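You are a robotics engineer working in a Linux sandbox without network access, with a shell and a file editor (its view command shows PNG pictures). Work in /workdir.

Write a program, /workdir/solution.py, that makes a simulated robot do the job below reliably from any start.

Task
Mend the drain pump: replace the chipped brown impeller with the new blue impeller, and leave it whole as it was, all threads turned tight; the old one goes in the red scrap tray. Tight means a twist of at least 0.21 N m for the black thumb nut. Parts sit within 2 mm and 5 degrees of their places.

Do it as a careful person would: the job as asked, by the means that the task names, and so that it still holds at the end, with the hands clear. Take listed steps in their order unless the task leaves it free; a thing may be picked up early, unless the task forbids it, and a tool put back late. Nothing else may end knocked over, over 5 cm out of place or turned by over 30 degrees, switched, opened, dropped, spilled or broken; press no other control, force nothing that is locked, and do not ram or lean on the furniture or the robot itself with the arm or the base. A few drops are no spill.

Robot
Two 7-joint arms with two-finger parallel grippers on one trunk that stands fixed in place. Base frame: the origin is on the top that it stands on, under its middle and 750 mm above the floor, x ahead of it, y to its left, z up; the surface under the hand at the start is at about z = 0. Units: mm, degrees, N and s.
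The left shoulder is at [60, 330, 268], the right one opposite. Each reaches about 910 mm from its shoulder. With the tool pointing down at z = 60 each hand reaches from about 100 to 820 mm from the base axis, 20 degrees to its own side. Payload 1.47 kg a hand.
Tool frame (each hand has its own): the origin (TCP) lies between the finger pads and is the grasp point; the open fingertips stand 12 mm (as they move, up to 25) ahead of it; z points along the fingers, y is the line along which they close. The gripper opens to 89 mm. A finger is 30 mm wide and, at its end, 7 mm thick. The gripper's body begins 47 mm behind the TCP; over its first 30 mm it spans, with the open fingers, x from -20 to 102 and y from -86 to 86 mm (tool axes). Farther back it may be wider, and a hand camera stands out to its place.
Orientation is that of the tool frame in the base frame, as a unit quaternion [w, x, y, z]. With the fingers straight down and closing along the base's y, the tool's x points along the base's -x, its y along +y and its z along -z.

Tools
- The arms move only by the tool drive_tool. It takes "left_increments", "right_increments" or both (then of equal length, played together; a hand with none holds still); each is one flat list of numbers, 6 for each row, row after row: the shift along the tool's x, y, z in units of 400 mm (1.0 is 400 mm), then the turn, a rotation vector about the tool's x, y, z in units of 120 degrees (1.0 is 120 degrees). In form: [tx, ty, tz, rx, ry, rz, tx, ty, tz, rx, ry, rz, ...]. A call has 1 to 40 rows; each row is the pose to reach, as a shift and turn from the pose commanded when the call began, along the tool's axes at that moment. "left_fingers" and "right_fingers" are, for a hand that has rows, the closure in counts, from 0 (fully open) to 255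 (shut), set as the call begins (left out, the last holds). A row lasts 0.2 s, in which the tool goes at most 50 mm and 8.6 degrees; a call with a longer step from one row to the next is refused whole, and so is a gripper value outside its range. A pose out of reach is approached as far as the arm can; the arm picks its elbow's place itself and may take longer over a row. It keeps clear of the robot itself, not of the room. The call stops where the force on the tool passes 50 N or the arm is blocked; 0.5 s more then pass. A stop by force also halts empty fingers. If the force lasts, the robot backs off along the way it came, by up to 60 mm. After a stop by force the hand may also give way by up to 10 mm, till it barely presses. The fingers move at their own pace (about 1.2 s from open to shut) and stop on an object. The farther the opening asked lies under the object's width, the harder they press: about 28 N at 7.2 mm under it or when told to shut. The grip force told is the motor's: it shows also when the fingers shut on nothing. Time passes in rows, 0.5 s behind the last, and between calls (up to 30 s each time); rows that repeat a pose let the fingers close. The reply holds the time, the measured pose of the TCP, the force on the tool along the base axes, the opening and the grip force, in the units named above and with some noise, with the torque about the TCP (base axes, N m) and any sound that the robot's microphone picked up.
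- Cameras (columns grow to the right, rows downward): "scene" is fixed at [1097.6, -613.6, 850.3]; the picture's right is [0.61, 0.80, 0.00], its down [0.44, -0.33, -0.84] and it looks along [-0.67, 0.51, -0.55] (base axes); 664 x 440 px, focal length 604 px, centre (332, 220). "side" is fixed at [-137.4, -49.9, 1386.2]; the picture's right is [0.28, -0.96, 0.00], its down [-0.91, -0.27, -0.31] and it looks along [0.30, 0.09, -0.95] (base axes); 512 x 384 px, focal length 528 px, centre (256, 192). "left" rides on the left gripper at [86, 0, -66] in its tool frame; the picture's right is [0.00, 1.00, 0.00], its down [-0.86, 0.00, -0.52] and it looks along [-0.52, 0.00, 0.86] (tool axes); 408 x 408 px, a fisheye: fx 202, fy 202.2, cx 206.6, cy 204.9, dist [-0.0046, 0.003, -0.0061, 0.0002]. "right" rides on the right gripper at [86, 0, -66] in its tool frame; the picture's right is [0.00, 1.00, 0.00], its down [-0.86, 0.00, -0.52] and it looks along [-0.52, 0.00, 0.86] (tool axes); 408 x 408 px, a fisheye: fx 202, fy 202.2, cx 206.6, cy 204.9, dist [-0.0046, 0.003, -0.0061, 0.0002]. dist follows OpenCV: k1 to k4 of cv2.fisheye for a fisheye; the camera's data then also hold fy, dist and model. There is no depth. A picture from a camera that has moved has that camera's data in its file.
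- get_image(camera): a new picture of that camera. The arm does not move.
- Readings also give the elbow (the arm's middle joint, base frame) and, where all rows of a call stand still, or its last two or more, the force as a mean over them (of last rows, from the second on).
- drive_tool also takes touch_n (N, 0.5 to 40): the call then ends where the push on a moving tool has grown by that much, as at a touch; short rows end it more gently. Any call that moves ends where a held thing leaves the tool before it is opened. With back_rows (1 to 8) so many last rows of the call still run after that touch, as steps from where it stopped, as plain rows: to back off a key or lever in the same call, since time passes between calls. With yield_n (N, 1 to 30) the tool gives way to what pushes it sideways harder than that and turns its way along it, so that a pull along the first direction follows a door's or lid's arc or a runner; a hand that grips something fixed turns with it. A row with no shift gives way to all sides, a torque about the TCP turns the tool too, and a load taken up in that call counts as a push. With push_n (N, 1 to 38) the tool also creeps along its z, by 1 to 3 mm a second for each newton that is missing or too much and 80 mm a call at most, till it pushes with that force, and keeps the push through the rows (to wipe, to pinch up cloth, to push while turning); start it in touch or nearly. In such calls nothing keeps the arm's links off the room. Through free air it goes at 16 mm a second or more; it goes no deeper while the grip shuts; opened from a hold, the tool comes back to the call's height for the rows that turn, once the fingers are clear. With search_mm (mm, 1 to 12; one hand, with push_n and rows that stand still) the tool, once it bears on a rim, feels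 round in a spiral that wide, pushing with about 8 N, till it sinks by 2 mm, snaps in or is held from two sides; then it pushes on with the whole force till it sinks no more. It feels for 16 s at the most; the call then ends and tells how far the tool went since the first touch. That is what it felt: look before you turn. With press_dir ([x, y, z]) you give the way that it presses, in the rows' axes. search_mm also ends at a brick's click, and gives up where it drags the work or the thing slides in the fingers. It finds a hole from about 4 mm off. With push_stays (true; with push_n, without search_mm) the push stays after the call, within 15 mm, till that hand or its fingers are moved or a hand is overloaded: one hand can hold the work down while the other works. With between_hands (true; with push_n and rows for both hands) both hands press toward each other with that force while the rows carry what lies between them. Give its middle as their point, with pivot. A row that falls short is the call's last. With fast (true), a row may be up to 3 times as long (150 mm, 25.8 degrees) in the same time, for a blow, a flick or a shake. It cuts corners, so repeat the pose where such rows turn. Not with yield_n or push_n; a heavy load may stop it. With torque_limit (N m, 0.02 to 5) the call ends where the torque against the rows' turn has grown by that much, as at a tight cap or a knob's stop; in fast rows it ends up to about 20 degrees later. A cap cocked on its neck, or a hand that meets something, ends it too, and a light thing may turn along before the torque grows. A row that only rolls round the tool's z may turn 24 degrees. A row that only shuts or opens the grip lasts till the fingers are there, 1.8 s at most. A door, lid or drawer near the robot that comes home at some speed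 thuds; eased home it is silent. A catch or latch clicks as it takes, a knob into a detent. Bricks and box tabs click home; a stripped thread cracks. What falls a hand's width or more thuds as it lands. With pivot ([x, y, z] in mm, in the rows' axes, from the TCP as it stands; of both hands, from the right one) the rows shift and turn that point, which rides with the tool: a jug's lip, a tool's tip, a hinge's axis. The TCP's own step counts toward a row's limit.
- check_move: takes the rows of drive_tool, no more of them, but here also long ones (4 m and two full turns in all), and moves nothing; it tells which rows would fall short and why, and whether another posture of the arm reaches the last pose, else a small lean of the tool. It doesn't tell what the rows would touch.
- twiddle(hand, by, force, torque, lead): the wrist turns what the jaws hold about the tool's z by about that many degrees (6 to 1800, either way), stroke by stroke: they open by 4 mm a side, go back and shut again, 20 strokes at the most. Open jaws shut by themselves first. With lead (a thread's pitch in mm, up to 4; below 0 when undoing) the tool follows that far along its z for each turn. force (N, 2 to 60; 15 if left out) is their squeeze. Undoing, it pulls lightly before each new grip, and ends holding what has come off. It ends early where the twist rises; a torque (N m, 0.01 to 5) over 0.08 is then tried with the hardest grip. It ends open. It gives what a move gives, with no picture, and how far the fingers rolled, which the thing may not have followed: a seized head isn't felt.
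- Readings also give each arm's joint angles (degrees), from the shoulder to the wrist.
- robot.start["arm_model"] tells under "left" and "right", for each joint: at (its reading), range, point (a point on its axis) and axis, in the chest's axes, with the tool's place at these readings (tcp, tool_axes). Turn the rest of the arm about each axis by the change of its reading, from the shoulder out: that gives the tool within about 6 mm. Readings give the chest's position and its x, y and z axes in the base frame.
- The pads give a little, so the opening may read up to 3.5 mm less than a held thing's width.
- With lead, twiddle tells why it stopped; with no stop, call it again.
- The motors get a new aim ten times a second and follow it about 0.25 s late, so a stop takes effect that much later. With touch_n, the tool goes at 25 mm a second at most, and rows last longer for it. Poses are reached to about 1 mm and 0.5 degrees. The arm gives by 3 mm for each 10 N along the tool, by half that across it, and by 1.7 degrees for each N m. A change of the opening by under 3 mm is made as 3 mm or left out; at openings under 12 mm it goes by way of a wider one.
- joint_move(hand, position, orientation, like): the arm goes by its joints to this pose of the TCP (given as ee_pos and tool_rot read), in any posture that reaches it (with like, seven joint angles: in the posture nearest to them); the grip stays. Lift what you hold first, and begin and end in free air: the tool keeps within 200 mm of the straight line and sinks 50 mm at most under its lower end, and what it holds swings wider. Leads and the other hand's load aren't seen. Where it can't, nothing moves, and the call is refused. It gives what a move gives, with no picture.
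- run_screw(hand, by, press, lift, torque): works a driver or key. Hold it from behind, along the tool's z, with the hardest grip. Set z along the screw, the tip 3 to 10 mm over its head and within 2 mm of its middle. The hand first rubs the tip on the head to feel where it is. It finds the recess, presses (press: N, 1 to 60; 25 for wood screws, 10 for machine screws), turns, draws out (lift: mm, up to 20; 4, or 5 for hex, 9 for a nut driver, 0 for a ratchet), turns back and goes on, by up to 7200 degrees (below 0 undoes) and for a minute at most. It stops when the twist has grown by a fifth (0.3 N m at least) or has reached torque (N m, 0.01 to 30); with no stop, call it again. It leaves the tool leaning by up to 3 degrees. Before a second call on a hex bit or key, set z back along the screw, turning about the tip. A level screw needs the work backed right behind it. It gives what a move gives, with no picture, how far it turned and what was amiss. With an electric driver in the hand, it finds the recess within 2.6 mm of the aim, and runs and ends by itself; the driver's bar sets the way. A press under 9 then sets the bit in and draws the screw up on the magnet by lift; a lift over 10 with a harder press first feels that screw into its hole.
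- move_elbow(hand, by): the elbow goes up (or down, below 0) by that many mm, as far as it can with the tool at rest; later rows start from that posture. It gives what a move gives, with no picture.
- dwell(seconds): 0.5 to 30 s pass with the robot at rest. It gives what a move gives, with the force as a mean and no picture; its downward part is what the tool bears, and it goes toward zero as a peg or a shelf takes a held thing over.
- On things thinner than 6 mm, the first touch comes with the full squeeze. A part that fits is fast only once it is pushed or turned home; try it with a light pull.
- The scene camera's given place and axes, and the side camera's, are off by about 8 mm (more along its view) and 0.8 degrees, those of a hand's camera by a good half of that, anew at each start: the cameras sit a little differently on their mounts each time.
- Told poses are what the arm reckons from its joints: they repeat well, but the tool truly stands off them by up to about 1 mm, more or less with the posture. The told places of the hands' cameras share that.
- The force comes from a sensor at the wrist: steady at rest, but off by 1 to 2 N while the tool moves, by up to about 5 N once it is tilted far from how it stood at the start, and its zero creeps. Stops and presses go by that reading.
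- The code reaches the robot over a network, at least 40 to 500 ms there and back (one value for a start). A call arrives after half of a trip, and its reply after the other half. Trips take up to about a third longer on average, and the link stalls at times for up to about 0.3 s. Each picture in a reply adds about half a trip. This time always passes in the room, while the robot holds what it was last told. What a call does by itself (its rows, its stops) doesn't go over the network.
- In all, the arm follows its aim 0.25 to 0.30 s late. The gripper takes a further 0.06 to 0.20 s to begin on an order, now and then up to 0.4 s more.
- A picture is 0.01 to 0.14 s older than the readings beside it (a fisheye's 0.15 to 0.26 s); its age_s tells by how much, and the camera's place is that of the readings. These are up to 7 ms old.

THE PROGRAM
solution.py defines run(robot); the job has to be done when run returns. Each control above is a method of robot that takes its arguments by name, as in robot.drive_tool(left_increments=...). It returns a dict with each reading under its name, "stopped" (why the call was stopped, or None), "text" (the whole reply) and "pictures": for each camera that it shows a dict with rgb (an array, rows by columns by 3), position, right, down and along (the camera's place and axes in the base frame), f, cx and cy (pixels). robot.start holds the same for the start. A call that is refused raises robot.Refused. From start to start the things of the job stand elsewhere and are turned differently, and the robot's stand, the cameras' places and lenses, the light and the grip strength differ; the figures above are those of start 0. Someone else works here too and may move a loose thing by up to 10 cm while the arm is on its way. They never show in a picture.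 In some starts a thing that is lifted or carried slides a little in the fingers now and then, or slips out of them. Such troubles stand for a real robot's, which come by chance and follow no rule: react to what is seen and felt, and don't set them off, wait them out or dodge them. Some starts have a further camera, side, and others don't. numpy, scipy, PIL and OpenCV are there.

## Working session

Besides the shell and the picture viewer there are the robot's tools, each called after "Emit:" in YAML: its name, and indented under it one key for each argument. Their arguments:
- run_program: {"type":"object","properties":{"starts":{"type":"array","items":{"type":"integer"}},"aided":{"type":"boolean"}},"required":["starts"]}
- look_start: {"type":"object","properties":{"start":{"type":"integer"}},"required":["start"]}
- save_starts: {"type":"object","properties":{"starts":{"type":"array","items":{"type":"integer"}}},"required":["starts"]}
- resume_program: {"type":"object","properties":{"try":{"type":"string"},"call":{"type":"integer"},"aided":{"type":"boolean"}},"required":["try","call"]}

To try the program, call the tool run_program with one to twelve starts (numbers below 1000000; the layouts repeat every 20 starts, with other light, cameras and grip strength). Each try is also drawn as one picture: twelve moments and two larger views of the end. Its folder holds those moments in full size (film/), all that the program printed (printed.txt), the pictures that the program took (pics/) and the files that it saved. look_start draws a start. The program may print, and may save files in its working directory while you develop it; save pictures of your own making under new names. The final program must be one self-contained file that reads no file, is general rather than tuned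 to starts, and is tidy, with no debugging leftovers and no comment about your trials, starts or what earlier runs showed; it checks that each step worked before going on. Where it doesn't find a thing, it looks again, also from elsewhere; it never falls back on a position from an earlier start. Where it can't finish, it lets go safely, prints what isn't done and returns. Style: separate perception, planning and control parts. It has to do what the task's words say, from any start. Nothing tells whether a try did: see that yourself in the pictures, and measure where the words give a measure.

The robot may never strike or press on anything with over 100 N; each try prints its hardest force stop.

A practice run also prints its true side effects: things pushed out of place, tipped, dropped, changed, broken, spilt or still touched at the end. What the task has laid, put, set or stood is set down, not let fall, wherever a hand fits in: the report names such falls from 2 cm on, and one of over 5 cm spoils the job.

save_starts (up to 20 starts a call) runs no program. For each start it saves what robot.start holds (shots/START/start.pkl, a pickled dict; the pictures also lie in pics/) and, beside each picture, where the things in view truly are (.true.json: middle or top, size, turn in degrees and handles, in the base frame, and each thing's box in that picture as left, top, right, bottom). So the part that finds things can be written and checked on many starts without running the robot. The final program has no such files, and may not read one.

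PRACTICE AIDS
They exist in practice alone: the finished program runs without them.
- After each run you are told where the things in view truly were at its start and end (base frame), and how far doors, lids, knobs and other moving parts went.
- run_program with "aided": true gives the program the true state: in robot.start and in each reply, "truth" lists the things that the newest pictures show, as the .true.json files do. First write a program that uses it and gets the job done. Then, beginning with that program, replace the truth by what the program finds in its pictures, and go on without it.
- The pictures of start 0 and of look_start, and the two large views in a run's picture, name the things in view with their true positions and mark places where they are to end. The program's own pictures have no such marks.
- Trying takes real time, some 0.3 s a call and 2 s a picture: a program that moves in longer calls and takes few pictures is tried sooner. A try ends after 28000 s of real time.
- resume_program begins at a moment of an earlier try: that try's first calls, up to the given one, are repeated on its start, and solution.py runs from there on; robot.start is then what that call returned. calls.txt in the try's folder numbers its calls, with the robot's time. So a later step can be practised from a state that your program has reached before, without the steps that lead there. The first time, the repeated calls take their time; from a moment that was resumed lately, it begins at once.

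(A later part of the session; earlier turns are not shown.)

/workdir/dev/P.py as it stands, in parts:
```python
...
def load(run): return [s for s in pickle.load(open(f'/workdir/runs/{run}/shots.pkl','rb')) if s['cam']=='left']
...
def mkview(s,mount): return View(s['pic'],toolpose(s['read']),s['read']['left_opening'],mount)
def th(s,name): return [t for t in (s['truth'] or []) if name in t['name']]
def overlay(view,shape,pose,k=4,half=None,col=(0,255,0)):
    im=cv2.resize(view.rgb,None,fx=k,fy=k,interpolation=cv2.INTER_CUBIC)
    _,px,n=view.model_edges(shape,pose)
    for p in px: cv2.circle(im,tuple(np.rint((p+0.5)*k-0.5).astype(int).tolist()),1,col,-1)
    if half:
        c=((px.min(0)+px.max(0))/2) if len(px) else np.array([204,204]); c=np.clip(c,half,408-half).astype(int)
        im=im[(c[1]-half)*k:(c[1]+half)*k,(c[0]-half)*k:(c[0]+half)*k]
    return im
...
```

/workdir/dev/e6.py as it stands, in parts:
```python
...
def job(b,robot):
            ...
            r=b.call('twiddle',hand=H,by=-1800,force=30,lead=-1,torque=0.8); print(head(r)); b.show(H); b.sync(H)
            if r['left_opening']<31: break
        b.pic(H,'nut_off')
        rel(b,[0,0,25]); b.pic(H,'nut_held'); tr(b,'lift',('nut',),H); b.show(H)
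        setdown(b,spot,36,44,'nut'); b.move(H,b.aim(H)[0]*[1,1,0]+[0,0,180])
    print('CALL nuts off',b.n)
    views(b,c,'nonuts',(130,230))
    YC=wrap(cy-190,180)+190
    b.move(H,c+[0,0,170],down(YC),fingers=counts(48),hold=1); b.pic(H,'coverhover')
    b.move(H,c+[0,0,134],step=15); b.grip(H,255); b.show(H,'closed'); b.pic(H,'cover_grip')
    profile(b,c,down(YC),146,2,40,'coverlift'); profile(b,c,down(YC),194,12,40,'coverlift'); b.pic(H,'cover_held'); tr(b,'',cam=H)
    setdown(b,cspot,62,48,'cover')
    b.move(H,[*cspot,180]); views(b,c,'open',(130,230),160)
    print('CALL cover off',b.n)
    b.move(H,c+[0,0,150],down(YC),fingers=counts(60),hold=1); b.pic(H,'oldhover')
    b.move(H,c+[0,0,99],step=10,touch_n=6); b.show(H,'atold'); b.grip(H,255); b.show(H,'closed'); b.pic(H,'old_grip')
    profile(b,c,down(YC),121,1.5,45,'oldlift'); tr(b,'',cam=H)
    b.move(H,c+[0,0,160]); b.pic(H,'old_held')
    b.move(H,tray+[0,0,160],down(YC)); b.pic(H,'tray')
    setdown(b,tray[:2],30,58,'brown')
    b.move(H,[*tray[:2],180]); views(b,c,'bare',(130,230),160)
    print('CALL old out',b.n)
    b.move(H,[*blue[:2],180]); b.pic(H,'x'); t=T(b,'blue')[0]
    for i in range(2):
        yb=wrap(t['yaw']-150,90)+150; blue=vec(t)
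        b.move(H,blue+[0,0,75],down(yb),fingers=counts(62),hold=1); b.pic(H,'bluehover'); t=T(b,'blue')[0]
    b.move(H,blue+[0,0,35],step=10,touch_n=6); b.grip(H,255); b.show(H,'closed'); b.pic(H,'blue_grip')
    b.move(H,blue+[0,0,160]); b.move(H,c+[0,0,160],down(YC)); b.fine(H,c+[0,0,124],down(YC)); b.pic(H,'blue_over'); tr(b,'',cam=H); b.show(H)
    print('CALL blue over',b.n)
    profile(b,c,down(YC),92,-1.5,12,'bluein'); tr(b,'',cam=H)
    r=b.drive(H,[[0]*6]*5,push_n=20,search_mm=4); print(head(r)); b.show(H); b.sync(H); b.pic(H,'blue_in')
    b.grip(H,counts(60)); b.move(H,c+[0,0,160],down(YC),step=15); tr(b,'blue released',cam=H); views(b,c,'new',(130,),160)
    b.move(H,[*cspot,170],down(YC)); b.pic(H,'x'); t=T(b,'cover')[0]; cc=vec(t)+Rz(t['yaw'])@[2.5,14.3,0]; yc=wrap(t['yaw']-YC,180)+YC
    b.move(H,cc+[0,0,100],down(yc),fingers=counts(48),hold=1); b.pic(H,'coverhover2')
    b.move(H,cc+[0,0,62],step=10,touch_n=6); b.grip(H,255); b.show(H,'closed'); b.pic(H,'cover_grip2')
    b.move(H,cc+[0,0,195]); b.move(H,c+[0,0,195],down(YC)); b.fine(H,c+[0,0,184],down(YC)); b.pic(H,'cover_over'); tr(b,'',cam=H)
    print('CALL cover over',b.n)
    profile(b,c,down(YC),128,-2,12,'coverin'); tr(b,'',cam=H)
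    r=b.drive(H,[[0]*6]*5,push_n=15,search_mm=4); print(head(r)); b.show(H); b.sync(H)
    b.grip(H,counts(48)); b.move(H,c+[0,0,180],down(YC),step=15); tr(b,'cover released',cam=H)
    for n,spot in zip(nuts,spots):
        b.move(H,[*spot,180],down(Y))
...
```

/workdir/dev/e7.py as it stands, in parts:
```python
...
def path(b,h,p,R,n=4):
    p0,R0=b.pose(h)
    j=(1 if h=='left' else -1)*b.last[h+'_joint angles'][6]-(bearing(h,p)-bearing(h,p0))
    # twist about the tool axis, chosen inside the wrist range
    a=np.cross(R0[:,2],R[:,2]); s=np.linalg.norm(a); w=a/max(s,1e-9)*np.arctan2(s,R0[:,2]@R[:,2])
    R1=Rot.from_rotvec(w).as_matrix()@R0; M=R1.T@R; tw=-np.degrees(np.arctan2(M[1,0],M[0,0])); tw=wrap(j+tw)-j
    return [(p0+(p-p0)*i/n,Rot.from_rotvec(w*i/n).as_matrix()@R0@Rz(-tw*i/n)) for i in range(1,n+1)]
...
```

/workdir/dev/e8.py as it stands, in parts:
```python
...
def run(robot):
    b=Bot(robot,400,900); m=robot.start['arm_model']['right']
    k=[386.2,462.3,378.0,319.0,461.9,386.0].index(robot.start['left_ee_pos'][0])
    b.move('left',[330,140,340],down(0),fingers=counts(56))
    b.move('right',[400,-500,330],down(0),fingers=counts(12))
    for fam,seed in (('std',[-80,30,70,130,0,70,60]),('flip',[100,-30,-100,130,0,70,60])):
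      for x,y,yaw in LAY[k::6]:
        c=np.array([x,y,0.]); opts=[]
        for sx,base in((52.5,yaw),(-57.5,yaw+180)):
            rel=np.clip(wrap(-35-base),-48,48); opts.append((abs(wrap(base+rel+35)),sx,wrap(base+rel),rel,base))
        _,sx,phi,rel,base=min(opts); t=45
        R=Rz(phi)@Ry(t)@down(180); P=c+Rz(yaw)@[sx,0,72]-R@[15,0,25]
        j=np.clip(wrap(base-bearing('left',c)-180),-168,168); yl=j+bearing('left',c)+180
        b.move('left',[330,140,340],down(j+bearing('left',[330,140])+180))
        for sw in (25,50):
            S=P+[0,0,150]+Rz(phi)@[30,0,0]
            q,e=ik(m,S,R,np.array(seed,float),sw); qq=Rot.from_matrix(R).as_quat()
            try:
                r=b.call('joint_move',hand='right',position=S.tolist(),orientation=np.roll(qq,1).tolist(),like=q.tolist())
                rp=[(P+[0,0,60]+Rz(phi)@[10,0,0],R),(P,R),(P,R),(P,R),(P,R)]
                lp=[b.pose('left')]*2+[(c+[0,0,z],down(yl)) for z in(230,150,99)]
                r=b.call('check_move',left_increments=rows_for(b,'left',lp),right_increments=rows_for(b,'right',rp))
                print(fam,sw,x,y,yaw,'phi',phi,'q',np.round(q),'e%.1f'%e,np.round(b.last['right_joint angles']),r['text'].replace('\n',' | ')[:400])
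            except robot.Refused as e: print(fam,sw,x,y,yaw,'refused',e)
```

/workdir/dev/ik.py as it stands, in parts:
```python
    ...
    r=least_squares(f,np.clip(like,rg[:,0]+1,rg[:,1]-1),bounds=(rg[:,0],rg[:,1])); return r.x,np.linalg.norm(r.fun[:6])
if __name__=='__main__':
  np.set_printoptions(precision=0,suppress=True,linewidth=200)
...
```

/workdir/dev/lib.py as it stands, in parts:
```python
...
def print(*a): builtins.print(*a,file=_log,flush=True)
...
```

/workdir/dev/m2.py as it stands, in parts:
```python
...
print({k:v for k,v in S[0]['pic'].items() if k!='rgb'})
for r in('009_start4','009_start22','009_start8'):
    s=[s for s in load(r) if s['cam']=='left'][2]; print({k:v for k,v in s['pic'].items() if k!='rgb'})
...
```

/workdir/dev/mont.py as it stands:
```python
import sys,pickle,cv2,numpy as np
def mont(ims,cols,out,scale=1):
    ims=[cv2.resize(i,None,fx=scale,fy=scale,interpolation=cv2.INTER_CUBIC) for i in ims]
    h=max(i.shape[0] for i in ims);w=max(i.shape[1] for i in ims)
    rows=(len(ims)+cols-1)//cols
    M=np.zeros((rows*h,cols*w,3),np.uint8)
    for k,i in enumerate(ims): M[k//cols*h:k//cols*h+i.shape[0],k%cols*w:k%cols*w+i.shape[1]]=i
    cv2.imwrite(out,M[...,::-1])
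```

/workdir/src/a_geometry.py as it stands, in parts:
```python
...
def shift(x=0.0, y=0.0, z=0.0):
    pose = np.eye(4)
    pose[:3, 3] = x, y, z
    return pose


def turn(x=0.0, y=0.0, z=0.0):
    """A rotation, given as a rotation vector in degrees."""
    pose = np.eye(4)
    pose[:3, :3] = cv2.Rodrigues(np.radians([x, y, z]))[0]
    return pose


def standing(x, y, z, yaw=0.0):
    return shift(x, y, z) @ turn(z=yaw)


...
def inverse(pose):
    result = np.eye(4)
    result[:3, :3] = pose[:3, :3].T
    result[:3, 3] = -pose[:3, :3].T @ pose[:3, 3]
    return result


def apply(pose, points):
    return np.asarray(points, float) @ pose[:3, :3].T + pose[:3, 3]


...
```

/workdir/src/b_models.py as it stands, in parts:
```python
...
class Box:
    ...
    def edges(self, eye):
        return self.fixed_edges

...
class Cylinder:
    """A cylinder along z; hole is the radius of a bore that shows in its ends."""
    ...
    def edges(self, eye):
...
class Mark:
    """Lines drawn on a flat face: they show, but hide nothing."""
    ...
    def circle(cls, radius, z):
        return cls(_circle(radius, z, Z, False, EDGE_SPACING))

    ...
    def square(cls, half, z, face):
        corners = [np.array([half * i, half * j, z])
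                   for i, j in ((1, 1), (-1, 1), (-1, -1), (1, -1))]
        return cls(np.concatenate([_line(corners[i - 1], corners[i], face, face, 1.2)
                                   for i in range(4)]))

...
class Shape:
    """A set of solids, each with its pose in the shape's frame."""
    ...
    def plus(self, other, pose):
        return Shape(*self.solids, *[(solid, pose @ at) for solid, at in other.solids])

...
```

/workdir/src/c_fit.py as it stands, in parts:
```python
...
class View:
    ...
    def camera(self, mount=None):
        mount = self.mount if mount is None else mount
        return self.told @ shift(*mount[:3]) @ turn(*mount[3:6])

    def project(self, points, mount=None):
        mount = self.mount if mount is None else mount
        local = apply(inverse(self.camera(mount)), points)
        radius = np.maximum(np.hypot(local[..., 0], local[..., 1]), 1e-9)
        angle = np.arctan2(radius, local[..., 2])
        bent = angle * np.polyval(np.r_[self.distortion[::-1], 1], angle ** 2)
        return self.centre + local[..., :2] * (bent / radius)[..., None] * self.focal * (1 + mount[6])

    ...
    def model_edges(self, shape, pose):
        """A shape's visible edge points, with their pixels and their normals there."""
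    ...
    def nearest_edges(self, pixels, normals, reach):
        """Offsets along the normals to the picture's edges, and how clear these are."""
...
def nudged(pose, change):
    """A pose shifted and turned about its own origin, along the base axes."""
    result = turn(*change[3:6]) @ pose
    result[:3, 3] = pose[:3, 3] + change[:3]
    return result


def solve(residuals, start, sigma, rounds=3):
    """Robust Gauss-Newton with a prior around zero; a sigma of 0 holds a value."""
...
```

View /workdir/v/m.png

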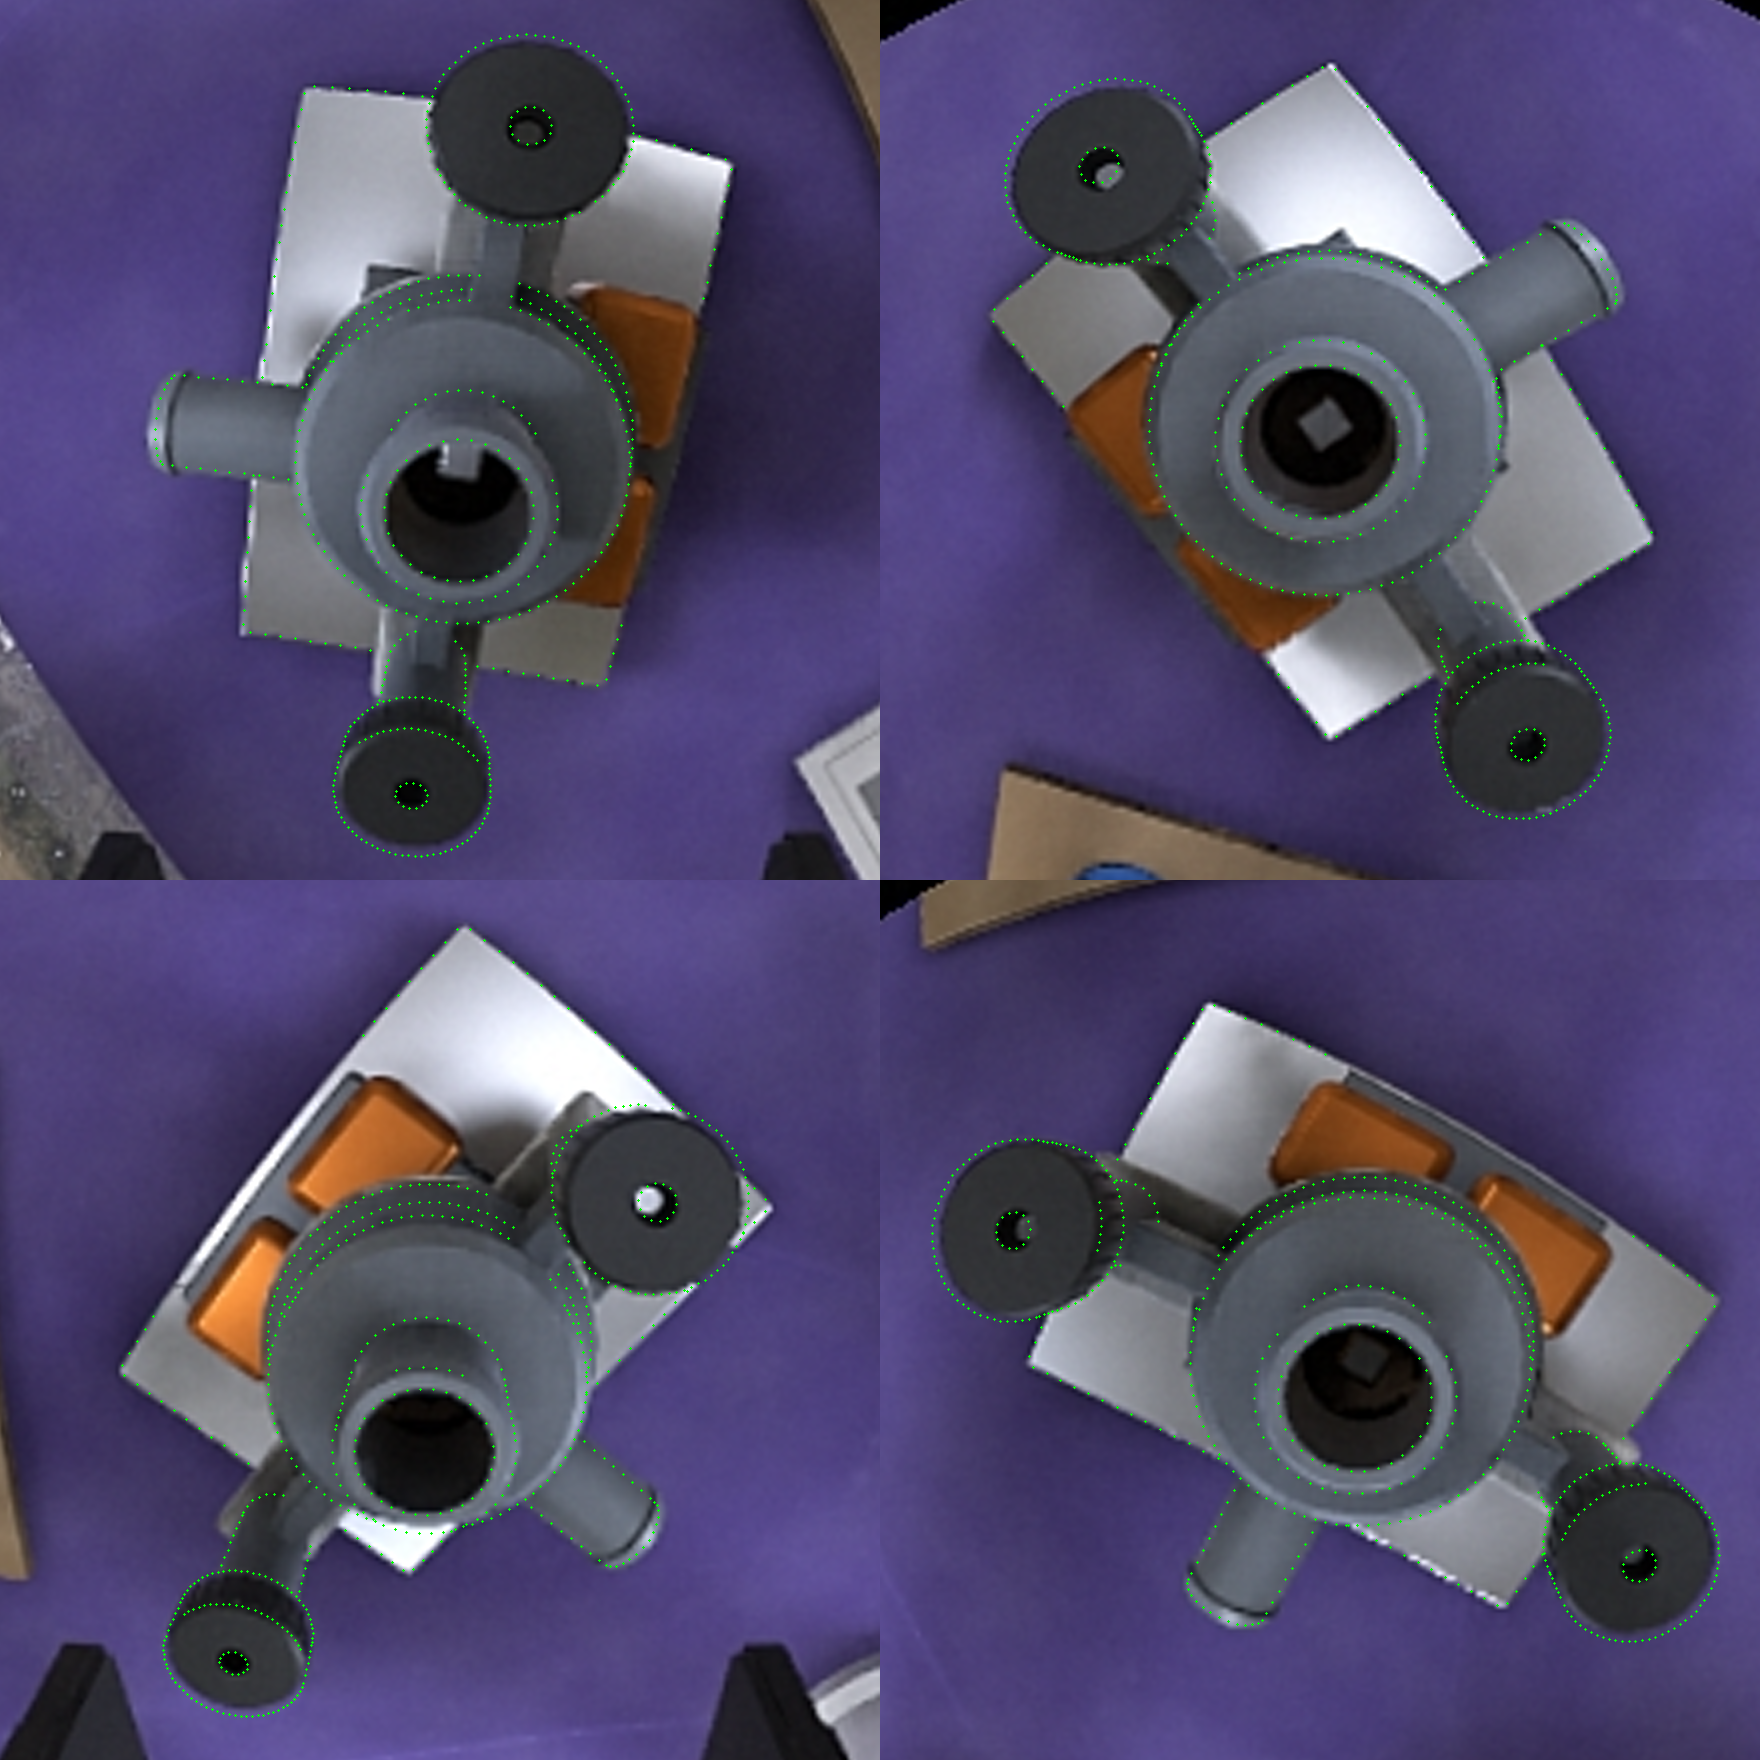

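```bash
cd /workdir/dev; cat > dims.py <<'E'
from P import *
import json
D0=dict(px=85,py=60,pz=4,deck=35,deckz=72,deckb=66,ri=28,ro=31,ringz=72.3,stud=2.5,sx0=52.5,sx1=-57.5,studz=118,
 rf=32,zf=5,rb=30,zb=24,rc=27.5,zc=27,rt=14,zt=52,rh=11,ro_=9,zo=14,lo=57,rs=9,zs=34,rsh=3.3,rn=13.3,zn0=6,zn1=17,rnh=2.8,rcol=7,
 rd=23,zd=3,rhub=8.5,zh=19,bore=4.2,vt=1.2,vr=23,vz=19,shaft=4,shaftz=86.5,bx0=-66,bx1=62,by=11)
if os.path.exists('dims.json'): D0.update(json.load(open('dims.json')))
K=list(D0)
def build(d):
    d=type('D',(),{k:v+1.234e-4 for k,v in d.items()})
    P=Shape(Box((-d.px,d.px),(-d.py,d.py),(0,d.pz),spacing=5),Box((-38,38),(-27,58),(14,46),edges=False),Box((-39,39),(19,55),(10,53),edges=False),
      Box((d.bx0,d.bx1),(-d.by,d.by),(66,d.deckz),spacing=4),Cylinder(d.deck,(d.deckb,d.deckz)),Mark.circle(d.ri,d.ringz),Mark.circle(d.ro,d.ringz),
      Box((-4,4),(-4,4),(72,86),edges=False),Mark.square(d.shaft,d.shaftz,Z),*[(Cylinder(d.stud,(72,d.studz)),shift(x)) for x in(d.sx0,d.sx1)])
    C=Shape(Cylinder(d.rf,(0,d.zf)),Cylinder(d.rb,(d.zf,d.zb)),Cylinder(d.rc,(d.zb,d.zc),edges=False),Mark.circle(d.rc,d.zc),Cylinder(d.rt,(d.zc,d.zt),hole=d.rh),(Cylinder(d.ro_,(28,d.lo)),shift(z=d.zo)@turn(x=90)),
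      Box((-57,52),(-3,3),(0,24),edges=False),*[(Cylinder(d.rs,(0,d.zs),hole=d.rsh),shift(x)) for x in(d.sx0,d.sx1)])
    N=Shape(Cylinder(d.rn,(d.zn0,d.zn1),hole=d.rnh,spacing=1.2),Cylinder(d.rcol,(0,d.zn0),spacing=1.2))
    I=Shape(Cylinder(d.rd,(0,d.zd),spacing=1.5),Cylinder(d.rhub,(d.zd,d.zh),spacing=1.5),Mark.square(d.bore,d.zh,Z),*[(Box((8,d.vr),(-d.vt,d.vt),(d.zd,d.vz)),turn(z=y)) for y in(0,90,180,270)])
    PC=P.plus(C,shift(z=72))
    return dict(whole=PC.plus(N,shift(d.sx0,0,106)).plus(N,shift(d.sx1,0,106)),nonuts=PC,open=P.plus(I,shift(z=72)),bare=P,cover=C,nut=N,imp=I)
def alledges(sh,eye):
    parts=[]
    for solid,at in sh.solids:
        e=solid.edges(apply(inverse(at),eye))@at[:3,:3].T; e[:,0]+=at[:3,3]; parts.append(e[:,0])
    return np.concatenate(parts)
def groups(run,mount):
    S=load(run); G=[]
    bad={'009_start4':'cover_grip','009_start22':None}.get(run,'old_grip')
    if bad: S=S[:[s['tag'] for s in S].index(bad)]
    def pump(tags,key):
        L=[s for s in S if s['tag'] in tags]
        if L:
            m=th(L[0],'motor')[0]; G.append([key,[mkview(s,mount) for s in L],standing(*m['centre'][:2],0,m['yaw']),[1,1,0,0,0,1]])
    pump(['pump'],'whole'); pump(['nonuts','coverhover'],'nonuts'); pump(['open','oldhover'],'open'); pump(['bare'],'bare'); pump(['new'],'open'); pump(['done'],'whole')
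    for tags in(['cover_down'],['coverhover2']):
        L=[s for s in S if s['tag'] in tags]
        if L:
            t=th(L[0],'cover')[0]; G.append(['cover',[mkview(s,mount) for s in L],standing(*t['centre'][:2],0,t['yaw'])@shift(2.5,14.3),[1,1,0,0,0,1]])
    L=[s for s in S if s['tag']=='bluehover']
    if L:
        t=th(L[-1],'blue')[0]; G.append(['imp',[mkview(L[-1],mount)],standing(*t['centre'][:2],8,t['yaw']),[1,1,0,0,0,1]])
    L=[s for s in S if s['tag']=='nut_down']
    for i in range(0,len(L)-1,2):
        p=np.array(L[i]['read']['left_ee_pos'][:2]); t=min(th(L[i],'nut'),key=lambda t:np.linalg.norm(t['centre'][:2]-p))
        if np.linalg.norm(t['centre'][:2]-p)<5: G.append(['nut',[mkview(s,mount) for s in L[i:i+2]],standing(*t['centre'][:2],8),[1,1,0,0,0,0]])
    return G
M0={'0':[-0.81,-3.13,-2.02,-0.06,0.33,0.25],'4':[4.94,2.7,3.74,0.03,0.03,0.27],'8':[1.18,3.05,2.96,0.24,-0.12,-0.39],'14':[-0.04,0.02,-1.22,0,0,0],'25':[-0.36,6.74,3.83,-0.23,0.16,0.02],'22':[2.68,3.97,-2.49,0.22,-0.12,0.51]}
if __name__=='__main__':
  FS=float(sys.argv[1])
  mounts={k:np.r_[v,0] for k,v in M0.items()}
  G=[g+[k] for k in M0 for g in groups('009_start'+k,mounts[k])]
  d=np.array([D0[k] for k in K],float); dref=d.copy(); nd=len(K); keys=list(M0)
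  nv=sum(len(g[1]) for g in G); N=nd+7*len(keys)+6*len(G)+3*nv; jit=np.zeros((nv,3))
  for it,reach in enumerate((4,3,3,2.5,2,2,2,2,2)):
    sh=build(dict(zip(K,d))); shd=[build(dict(zip(K,d+1e-6*np.eye(nd)[i]))) for i in range(nd)]
    A=np.zeros((N,N)); b=np.zeros(N); vi=0; tot=[]
    for gi,(key,V,T,fr,rk) in enumerate(G):
        m=mounts[rk]
        for v in V:
            Tv=shift(*jit[vi])@T
            pts,px,n=v.model_edges(sh[key],Tv); off,cl=v.nearest_edges(px,n,reach)
            eye=apply(inverse(Tv),v.camera()[:3,3]); E=alledges(sh[key],eye)
            from scipy.spatial import cKDTree
            idx=cKDTree(E).query(pts)[1]
            f=lambda p,T=Tv,m=m:((v.project(apply(T,p),m)-px)*n).sum(1)
            J=[f(pts+1e4*(alledges(s[key],eye)-E)[idx])/1e-2 for s in shd]
            J+=[f(pts,Tv,m+1e-3*e)/1e-3 for e in np.eye(7)]+[f(pts,nudged(Tv,1e-3*e))/1e-3 for e in np.eye(6)]; J+=J[-6:-3]
            J=np.array(J).T; w=cl/(1+(off/(0.5*reach))**2)**2
            I=np.r_[0:nd,nd+7*keys.index(rk)+np.arange(7),nd+7*len(keys)+6*gi+np.arange(6),nd+7*len(keys)+6*len(G)+3*vi+np.arange(3)]
            A[np.ix_(I,I)]+=J.T@(J*w[:,None]); b[I]+=J.T@(w*off); vi+=1; tot.append((cl*np.exp(-(off/1.2)**2)).mean())
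    fixed=dict(zt=0.1,zn1=0.1,deckz=0.1,zh=0.1,studz=0.1,zs=0.1)
    sig=np.r_[[fixed.get(k,1.5) for k in K],np.tile([5,5,6,.7,.7,.7,FS],len(keys)),np.concatenate([np.array(g[3])*5+1e-4 for g in G]),np.full(3*nv,0.3)]
    cur=np.r_[d-dref,np.concatenate([mounts[k] for k in keys]),np.zeros(6*len(G)),jit.ravel()]
    x=np.linalg.solve(A+np.diag(sig**-2),b-cur/sig**2)
    d+=x[:nd]; o=nd
    for k in keys: mounts[k]+=x[o:o+7]; o+=7
    for g in G: g[2]=nudged(g[2],x[o:o+6]); o+=6
    jit+=x[o:].reshape(-1,3); print(it,np.mean(tot).round(3),jit.std(0))
  sd=np.sqrt(np.diag(np.linalg.inv(A+np.diag(sig**-2))))
  print(' '.join('%s=%.2f(%.2f)'%(k,a,s) for k,a,s in zip(K,d,sd)))
  for k in keys: print(k,mounts[k][:6],mounts[k][6].round(4))
  pickle.dump((dict(zip(K,d)),mounts),open('dimsfit.pkl','wb'))
  sh=build(dict(zip(K,d)))
  L=[g for g in G if g[4]=='22']
  mont([overlay(g[1][-1],sh[g[0]],g[2],4,75) for g in L if 1][:9],3,'/workdir/v/m.png')
E
time python dims.py 0.0001; python dims.py 0.01 | tail -8
```

```text
Traceback (most recent call last):
  File "/workdir/dev/dims.py", line 64, in <module>
    J=[f(pts+1e4*(alledges(s[key],eye)-E)[idx])/1e-2 for s in shd]
                  ~~~~~~~~~~~~~~~~~~~~^~
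ValueError: operands could not be broadcast together with shapes (2376,3) (2380,3) 

real	0m0.796s
user	0m0.694s
sys	0m0.302s
Traceback (most recent call last):
  File "/workdir/dev/dims.py", line 64, in <module>
    J=[f(pts+1e4*(alledges(s[key],eye)-E)[idx])/1e-2 for s in shd]
                  ~~~~~~~~~~~~~~~~~~~~^~
ValueError: operands could not be broadcast together with shapes (2376,3) (2380,3) 
```

View /workdir/v/m.png

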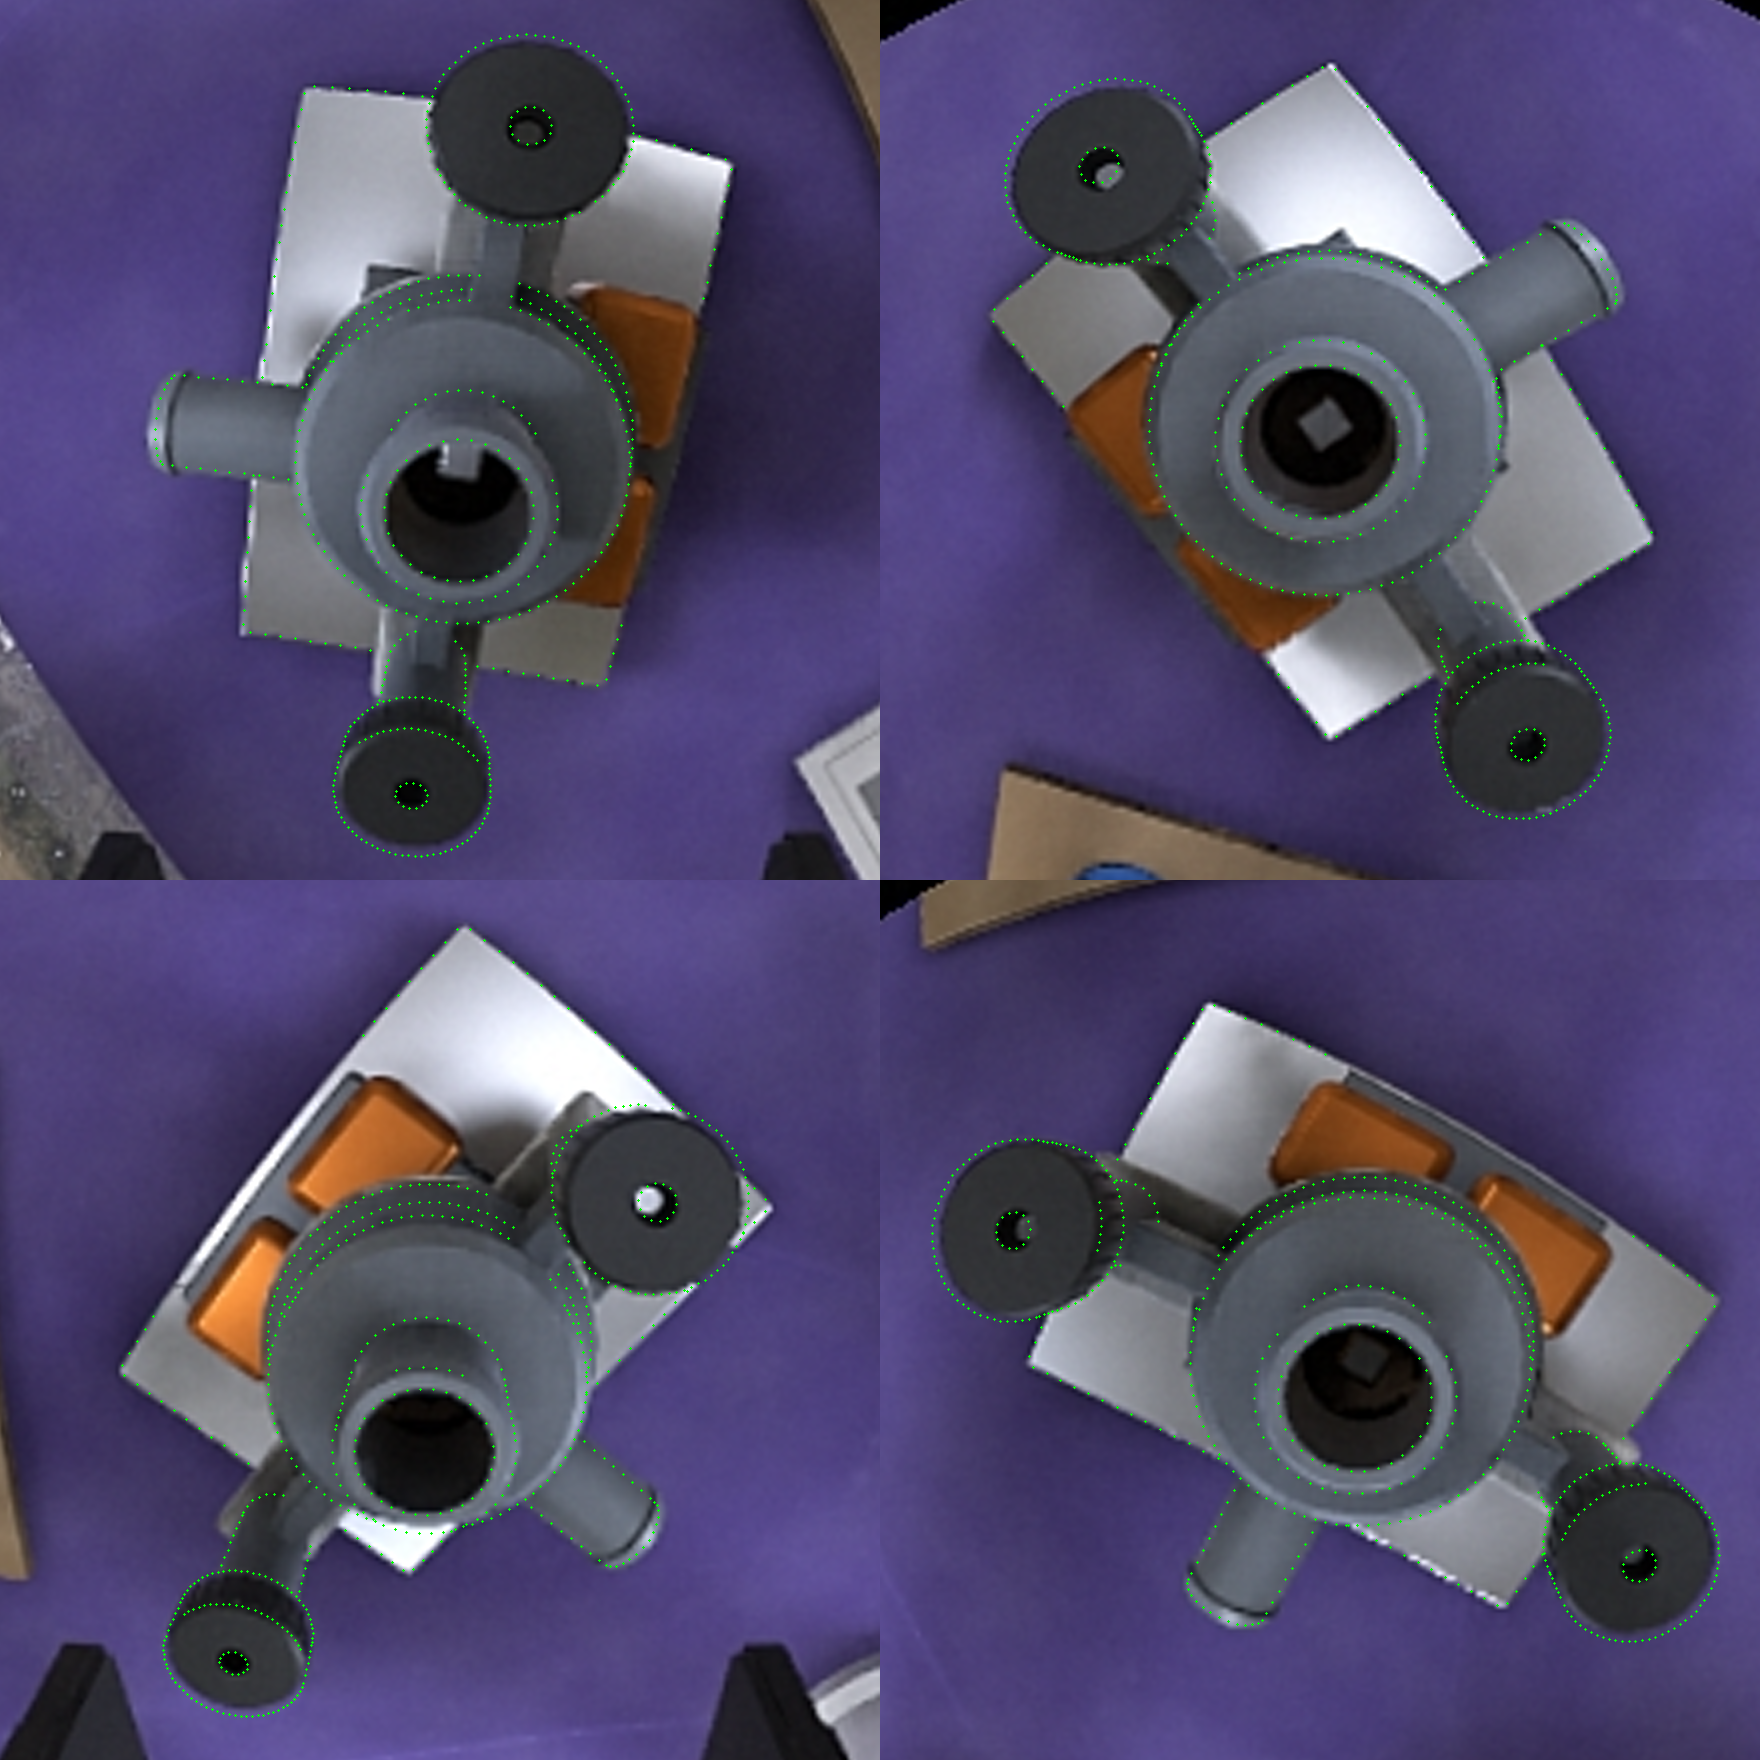

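```bash
cd /workdir/dev; sed -i "s/{k:v+1.234e-4 for k,v in d.items()}/{k:v+1.234e-4*(i+1) for i,(k,v) in enumerate(d.items())}/" dims.py; time python dims.py 0.0001 && python dims.py 0.01 | tail -7
```

```text
0 0.548 [0.08 0.08 0.16]
1 0.715 [0.1  0.11 0.16]
2 0.765 [0.11 0.12 0.17]
3 0.78 [0.11 0.11 0.16]
4 0.785 [0.1  0.11 0.15]
5 0.787 [0.1  0.1  0.15]
6 0.787 [0.1  0.1  0.15]
7 0.787 [0.1  0.1  0.15]
8 0.787 [0.1  0.1  0.15]
px=84.89(0.12) py=59.89(0.09) pz=7.67(0.23) deck=36.77(0.04) deckz=72.06(0.08) deckb=71.85(0.39) ri=28.52(0.04) ro=31.76(0.04) ringz=72.74(0.10) stud=2.51(0.02) sx0=52.12(0.06) sx1=-58.11(0.07) studz=117.88(0.07) rf=29.58(0.13) zf=5.46(0.28) rb=31.15(0.04) zb=22.76(0.10) rc=28.09(0.04) zc=25.93(0.10) rt=13.62(0.02) zt=52.24(0.07) rh=10.79(0.02) ro_=9.91(0.04) zo=13.22(0.14) lo=56.88(0.09) rs=8.90(0.02) zs=34.09(0.07) rsh=2.87(0.04) rn=13.69(0.02) zn0=7.56(0.10) zn1=16.51(0.06) rnh=3.12(0.03) rcol=7.00(1.50) rd=22.87(0.04) zd=3.11(0.14) rhub=9.30(0.04) zh=19.07(0.08) bore=3.98(0.05) vt=1.47(0.03) vr=22.63(0.07) vz=19.23(0.15) shaft=3.20(0.14) shaftz=87.74(1.08) bx0=-69.53(0.13) bx1=63.66(0.12) by=11.78(0.03)
0 [-0.89 -2.66 -3.95 -0.06  0.35  0.4 ] 0.0
4 [4.88 2.75 3.34 0.04 0.26 0.08] -0.0
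8 [ 1.28  3.21  2.93  0.35 -0.12 -0.12] 0.0
14 [-0.15  0.46 -3.77 -0.18  0.1  -0.21] -0.0
25 [-0.62  6.73  3.53 -0.4   0.28  0.17] 0.0
22 [ 2.71  4.56 -5.44  0.08  0.07  0.06] -0.0
px=84.89(0.12) py=59.89(0.09) pz=7.66(0.23) deck=36.77(0.04) deckz=72.06(0.08) deckb=71.87(0.39) ri=28.51(0.04) ro=31.76(0.04) ringz=72.74(0.10) stud=2.51(0.02) sx0=52.11(0.07) sx1=-58.11(0.07) studz=117.89(0.07) rf=29.57(0.13) zf=5.45(0.28) rb=31.15(0.04) zb=22.76(0.10) rc=28.09(0.04) zc=25.93(0.10) rt=13.62(0.02) zt=52.23(0.07) rh=10.79(0.02) ro_=9.91(0.04) zo=13.22(0.14) lo=56.89(0.09) rs=8.90(0.02) zs=34.09(0.07) rsh=2.87(0.04) rn=13.68(0.02) zn0=7.56(0.10) zn1=16.51(0.06) rnh=3.12(0.03) rcol=7.00(1.50) rd=22.87(0.04) zd=3.11(0.14) rhub=9.29(0.04) zh=19.07(0.08) bore=3.98(0.05) vt=1.47(0.03) vr=22.62(0.07) vz=19.21(0.15) shaft=3.20(0.14) shaftz=87.75(1.08) bx0=-69.53(0.13) bx1=63.66(0.12) by=11.78(0.03)
0 [-0.88 -2.51 -4.4  -0.    0.34  0.39] 0.0029
4 [4.87 2.71 3.42 0.03 0.26 0.08] -0.0005
8 [ 1.29  3.3   2.71  0.39 -0.13 -0.12] 0.0015
14 [-0.15  0.44 -3.71 -0.18  0.1  -0.21] -0.0003
25 [-0.62  6.74  3.5  -0.39  0.28  0.17] 0.0002
22 [ 2.72  4.32 -4.8   0.    0.07  0.06] -0.0039
real	0m35.006s
user	1m7.275s
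sys	0m0.347s
```

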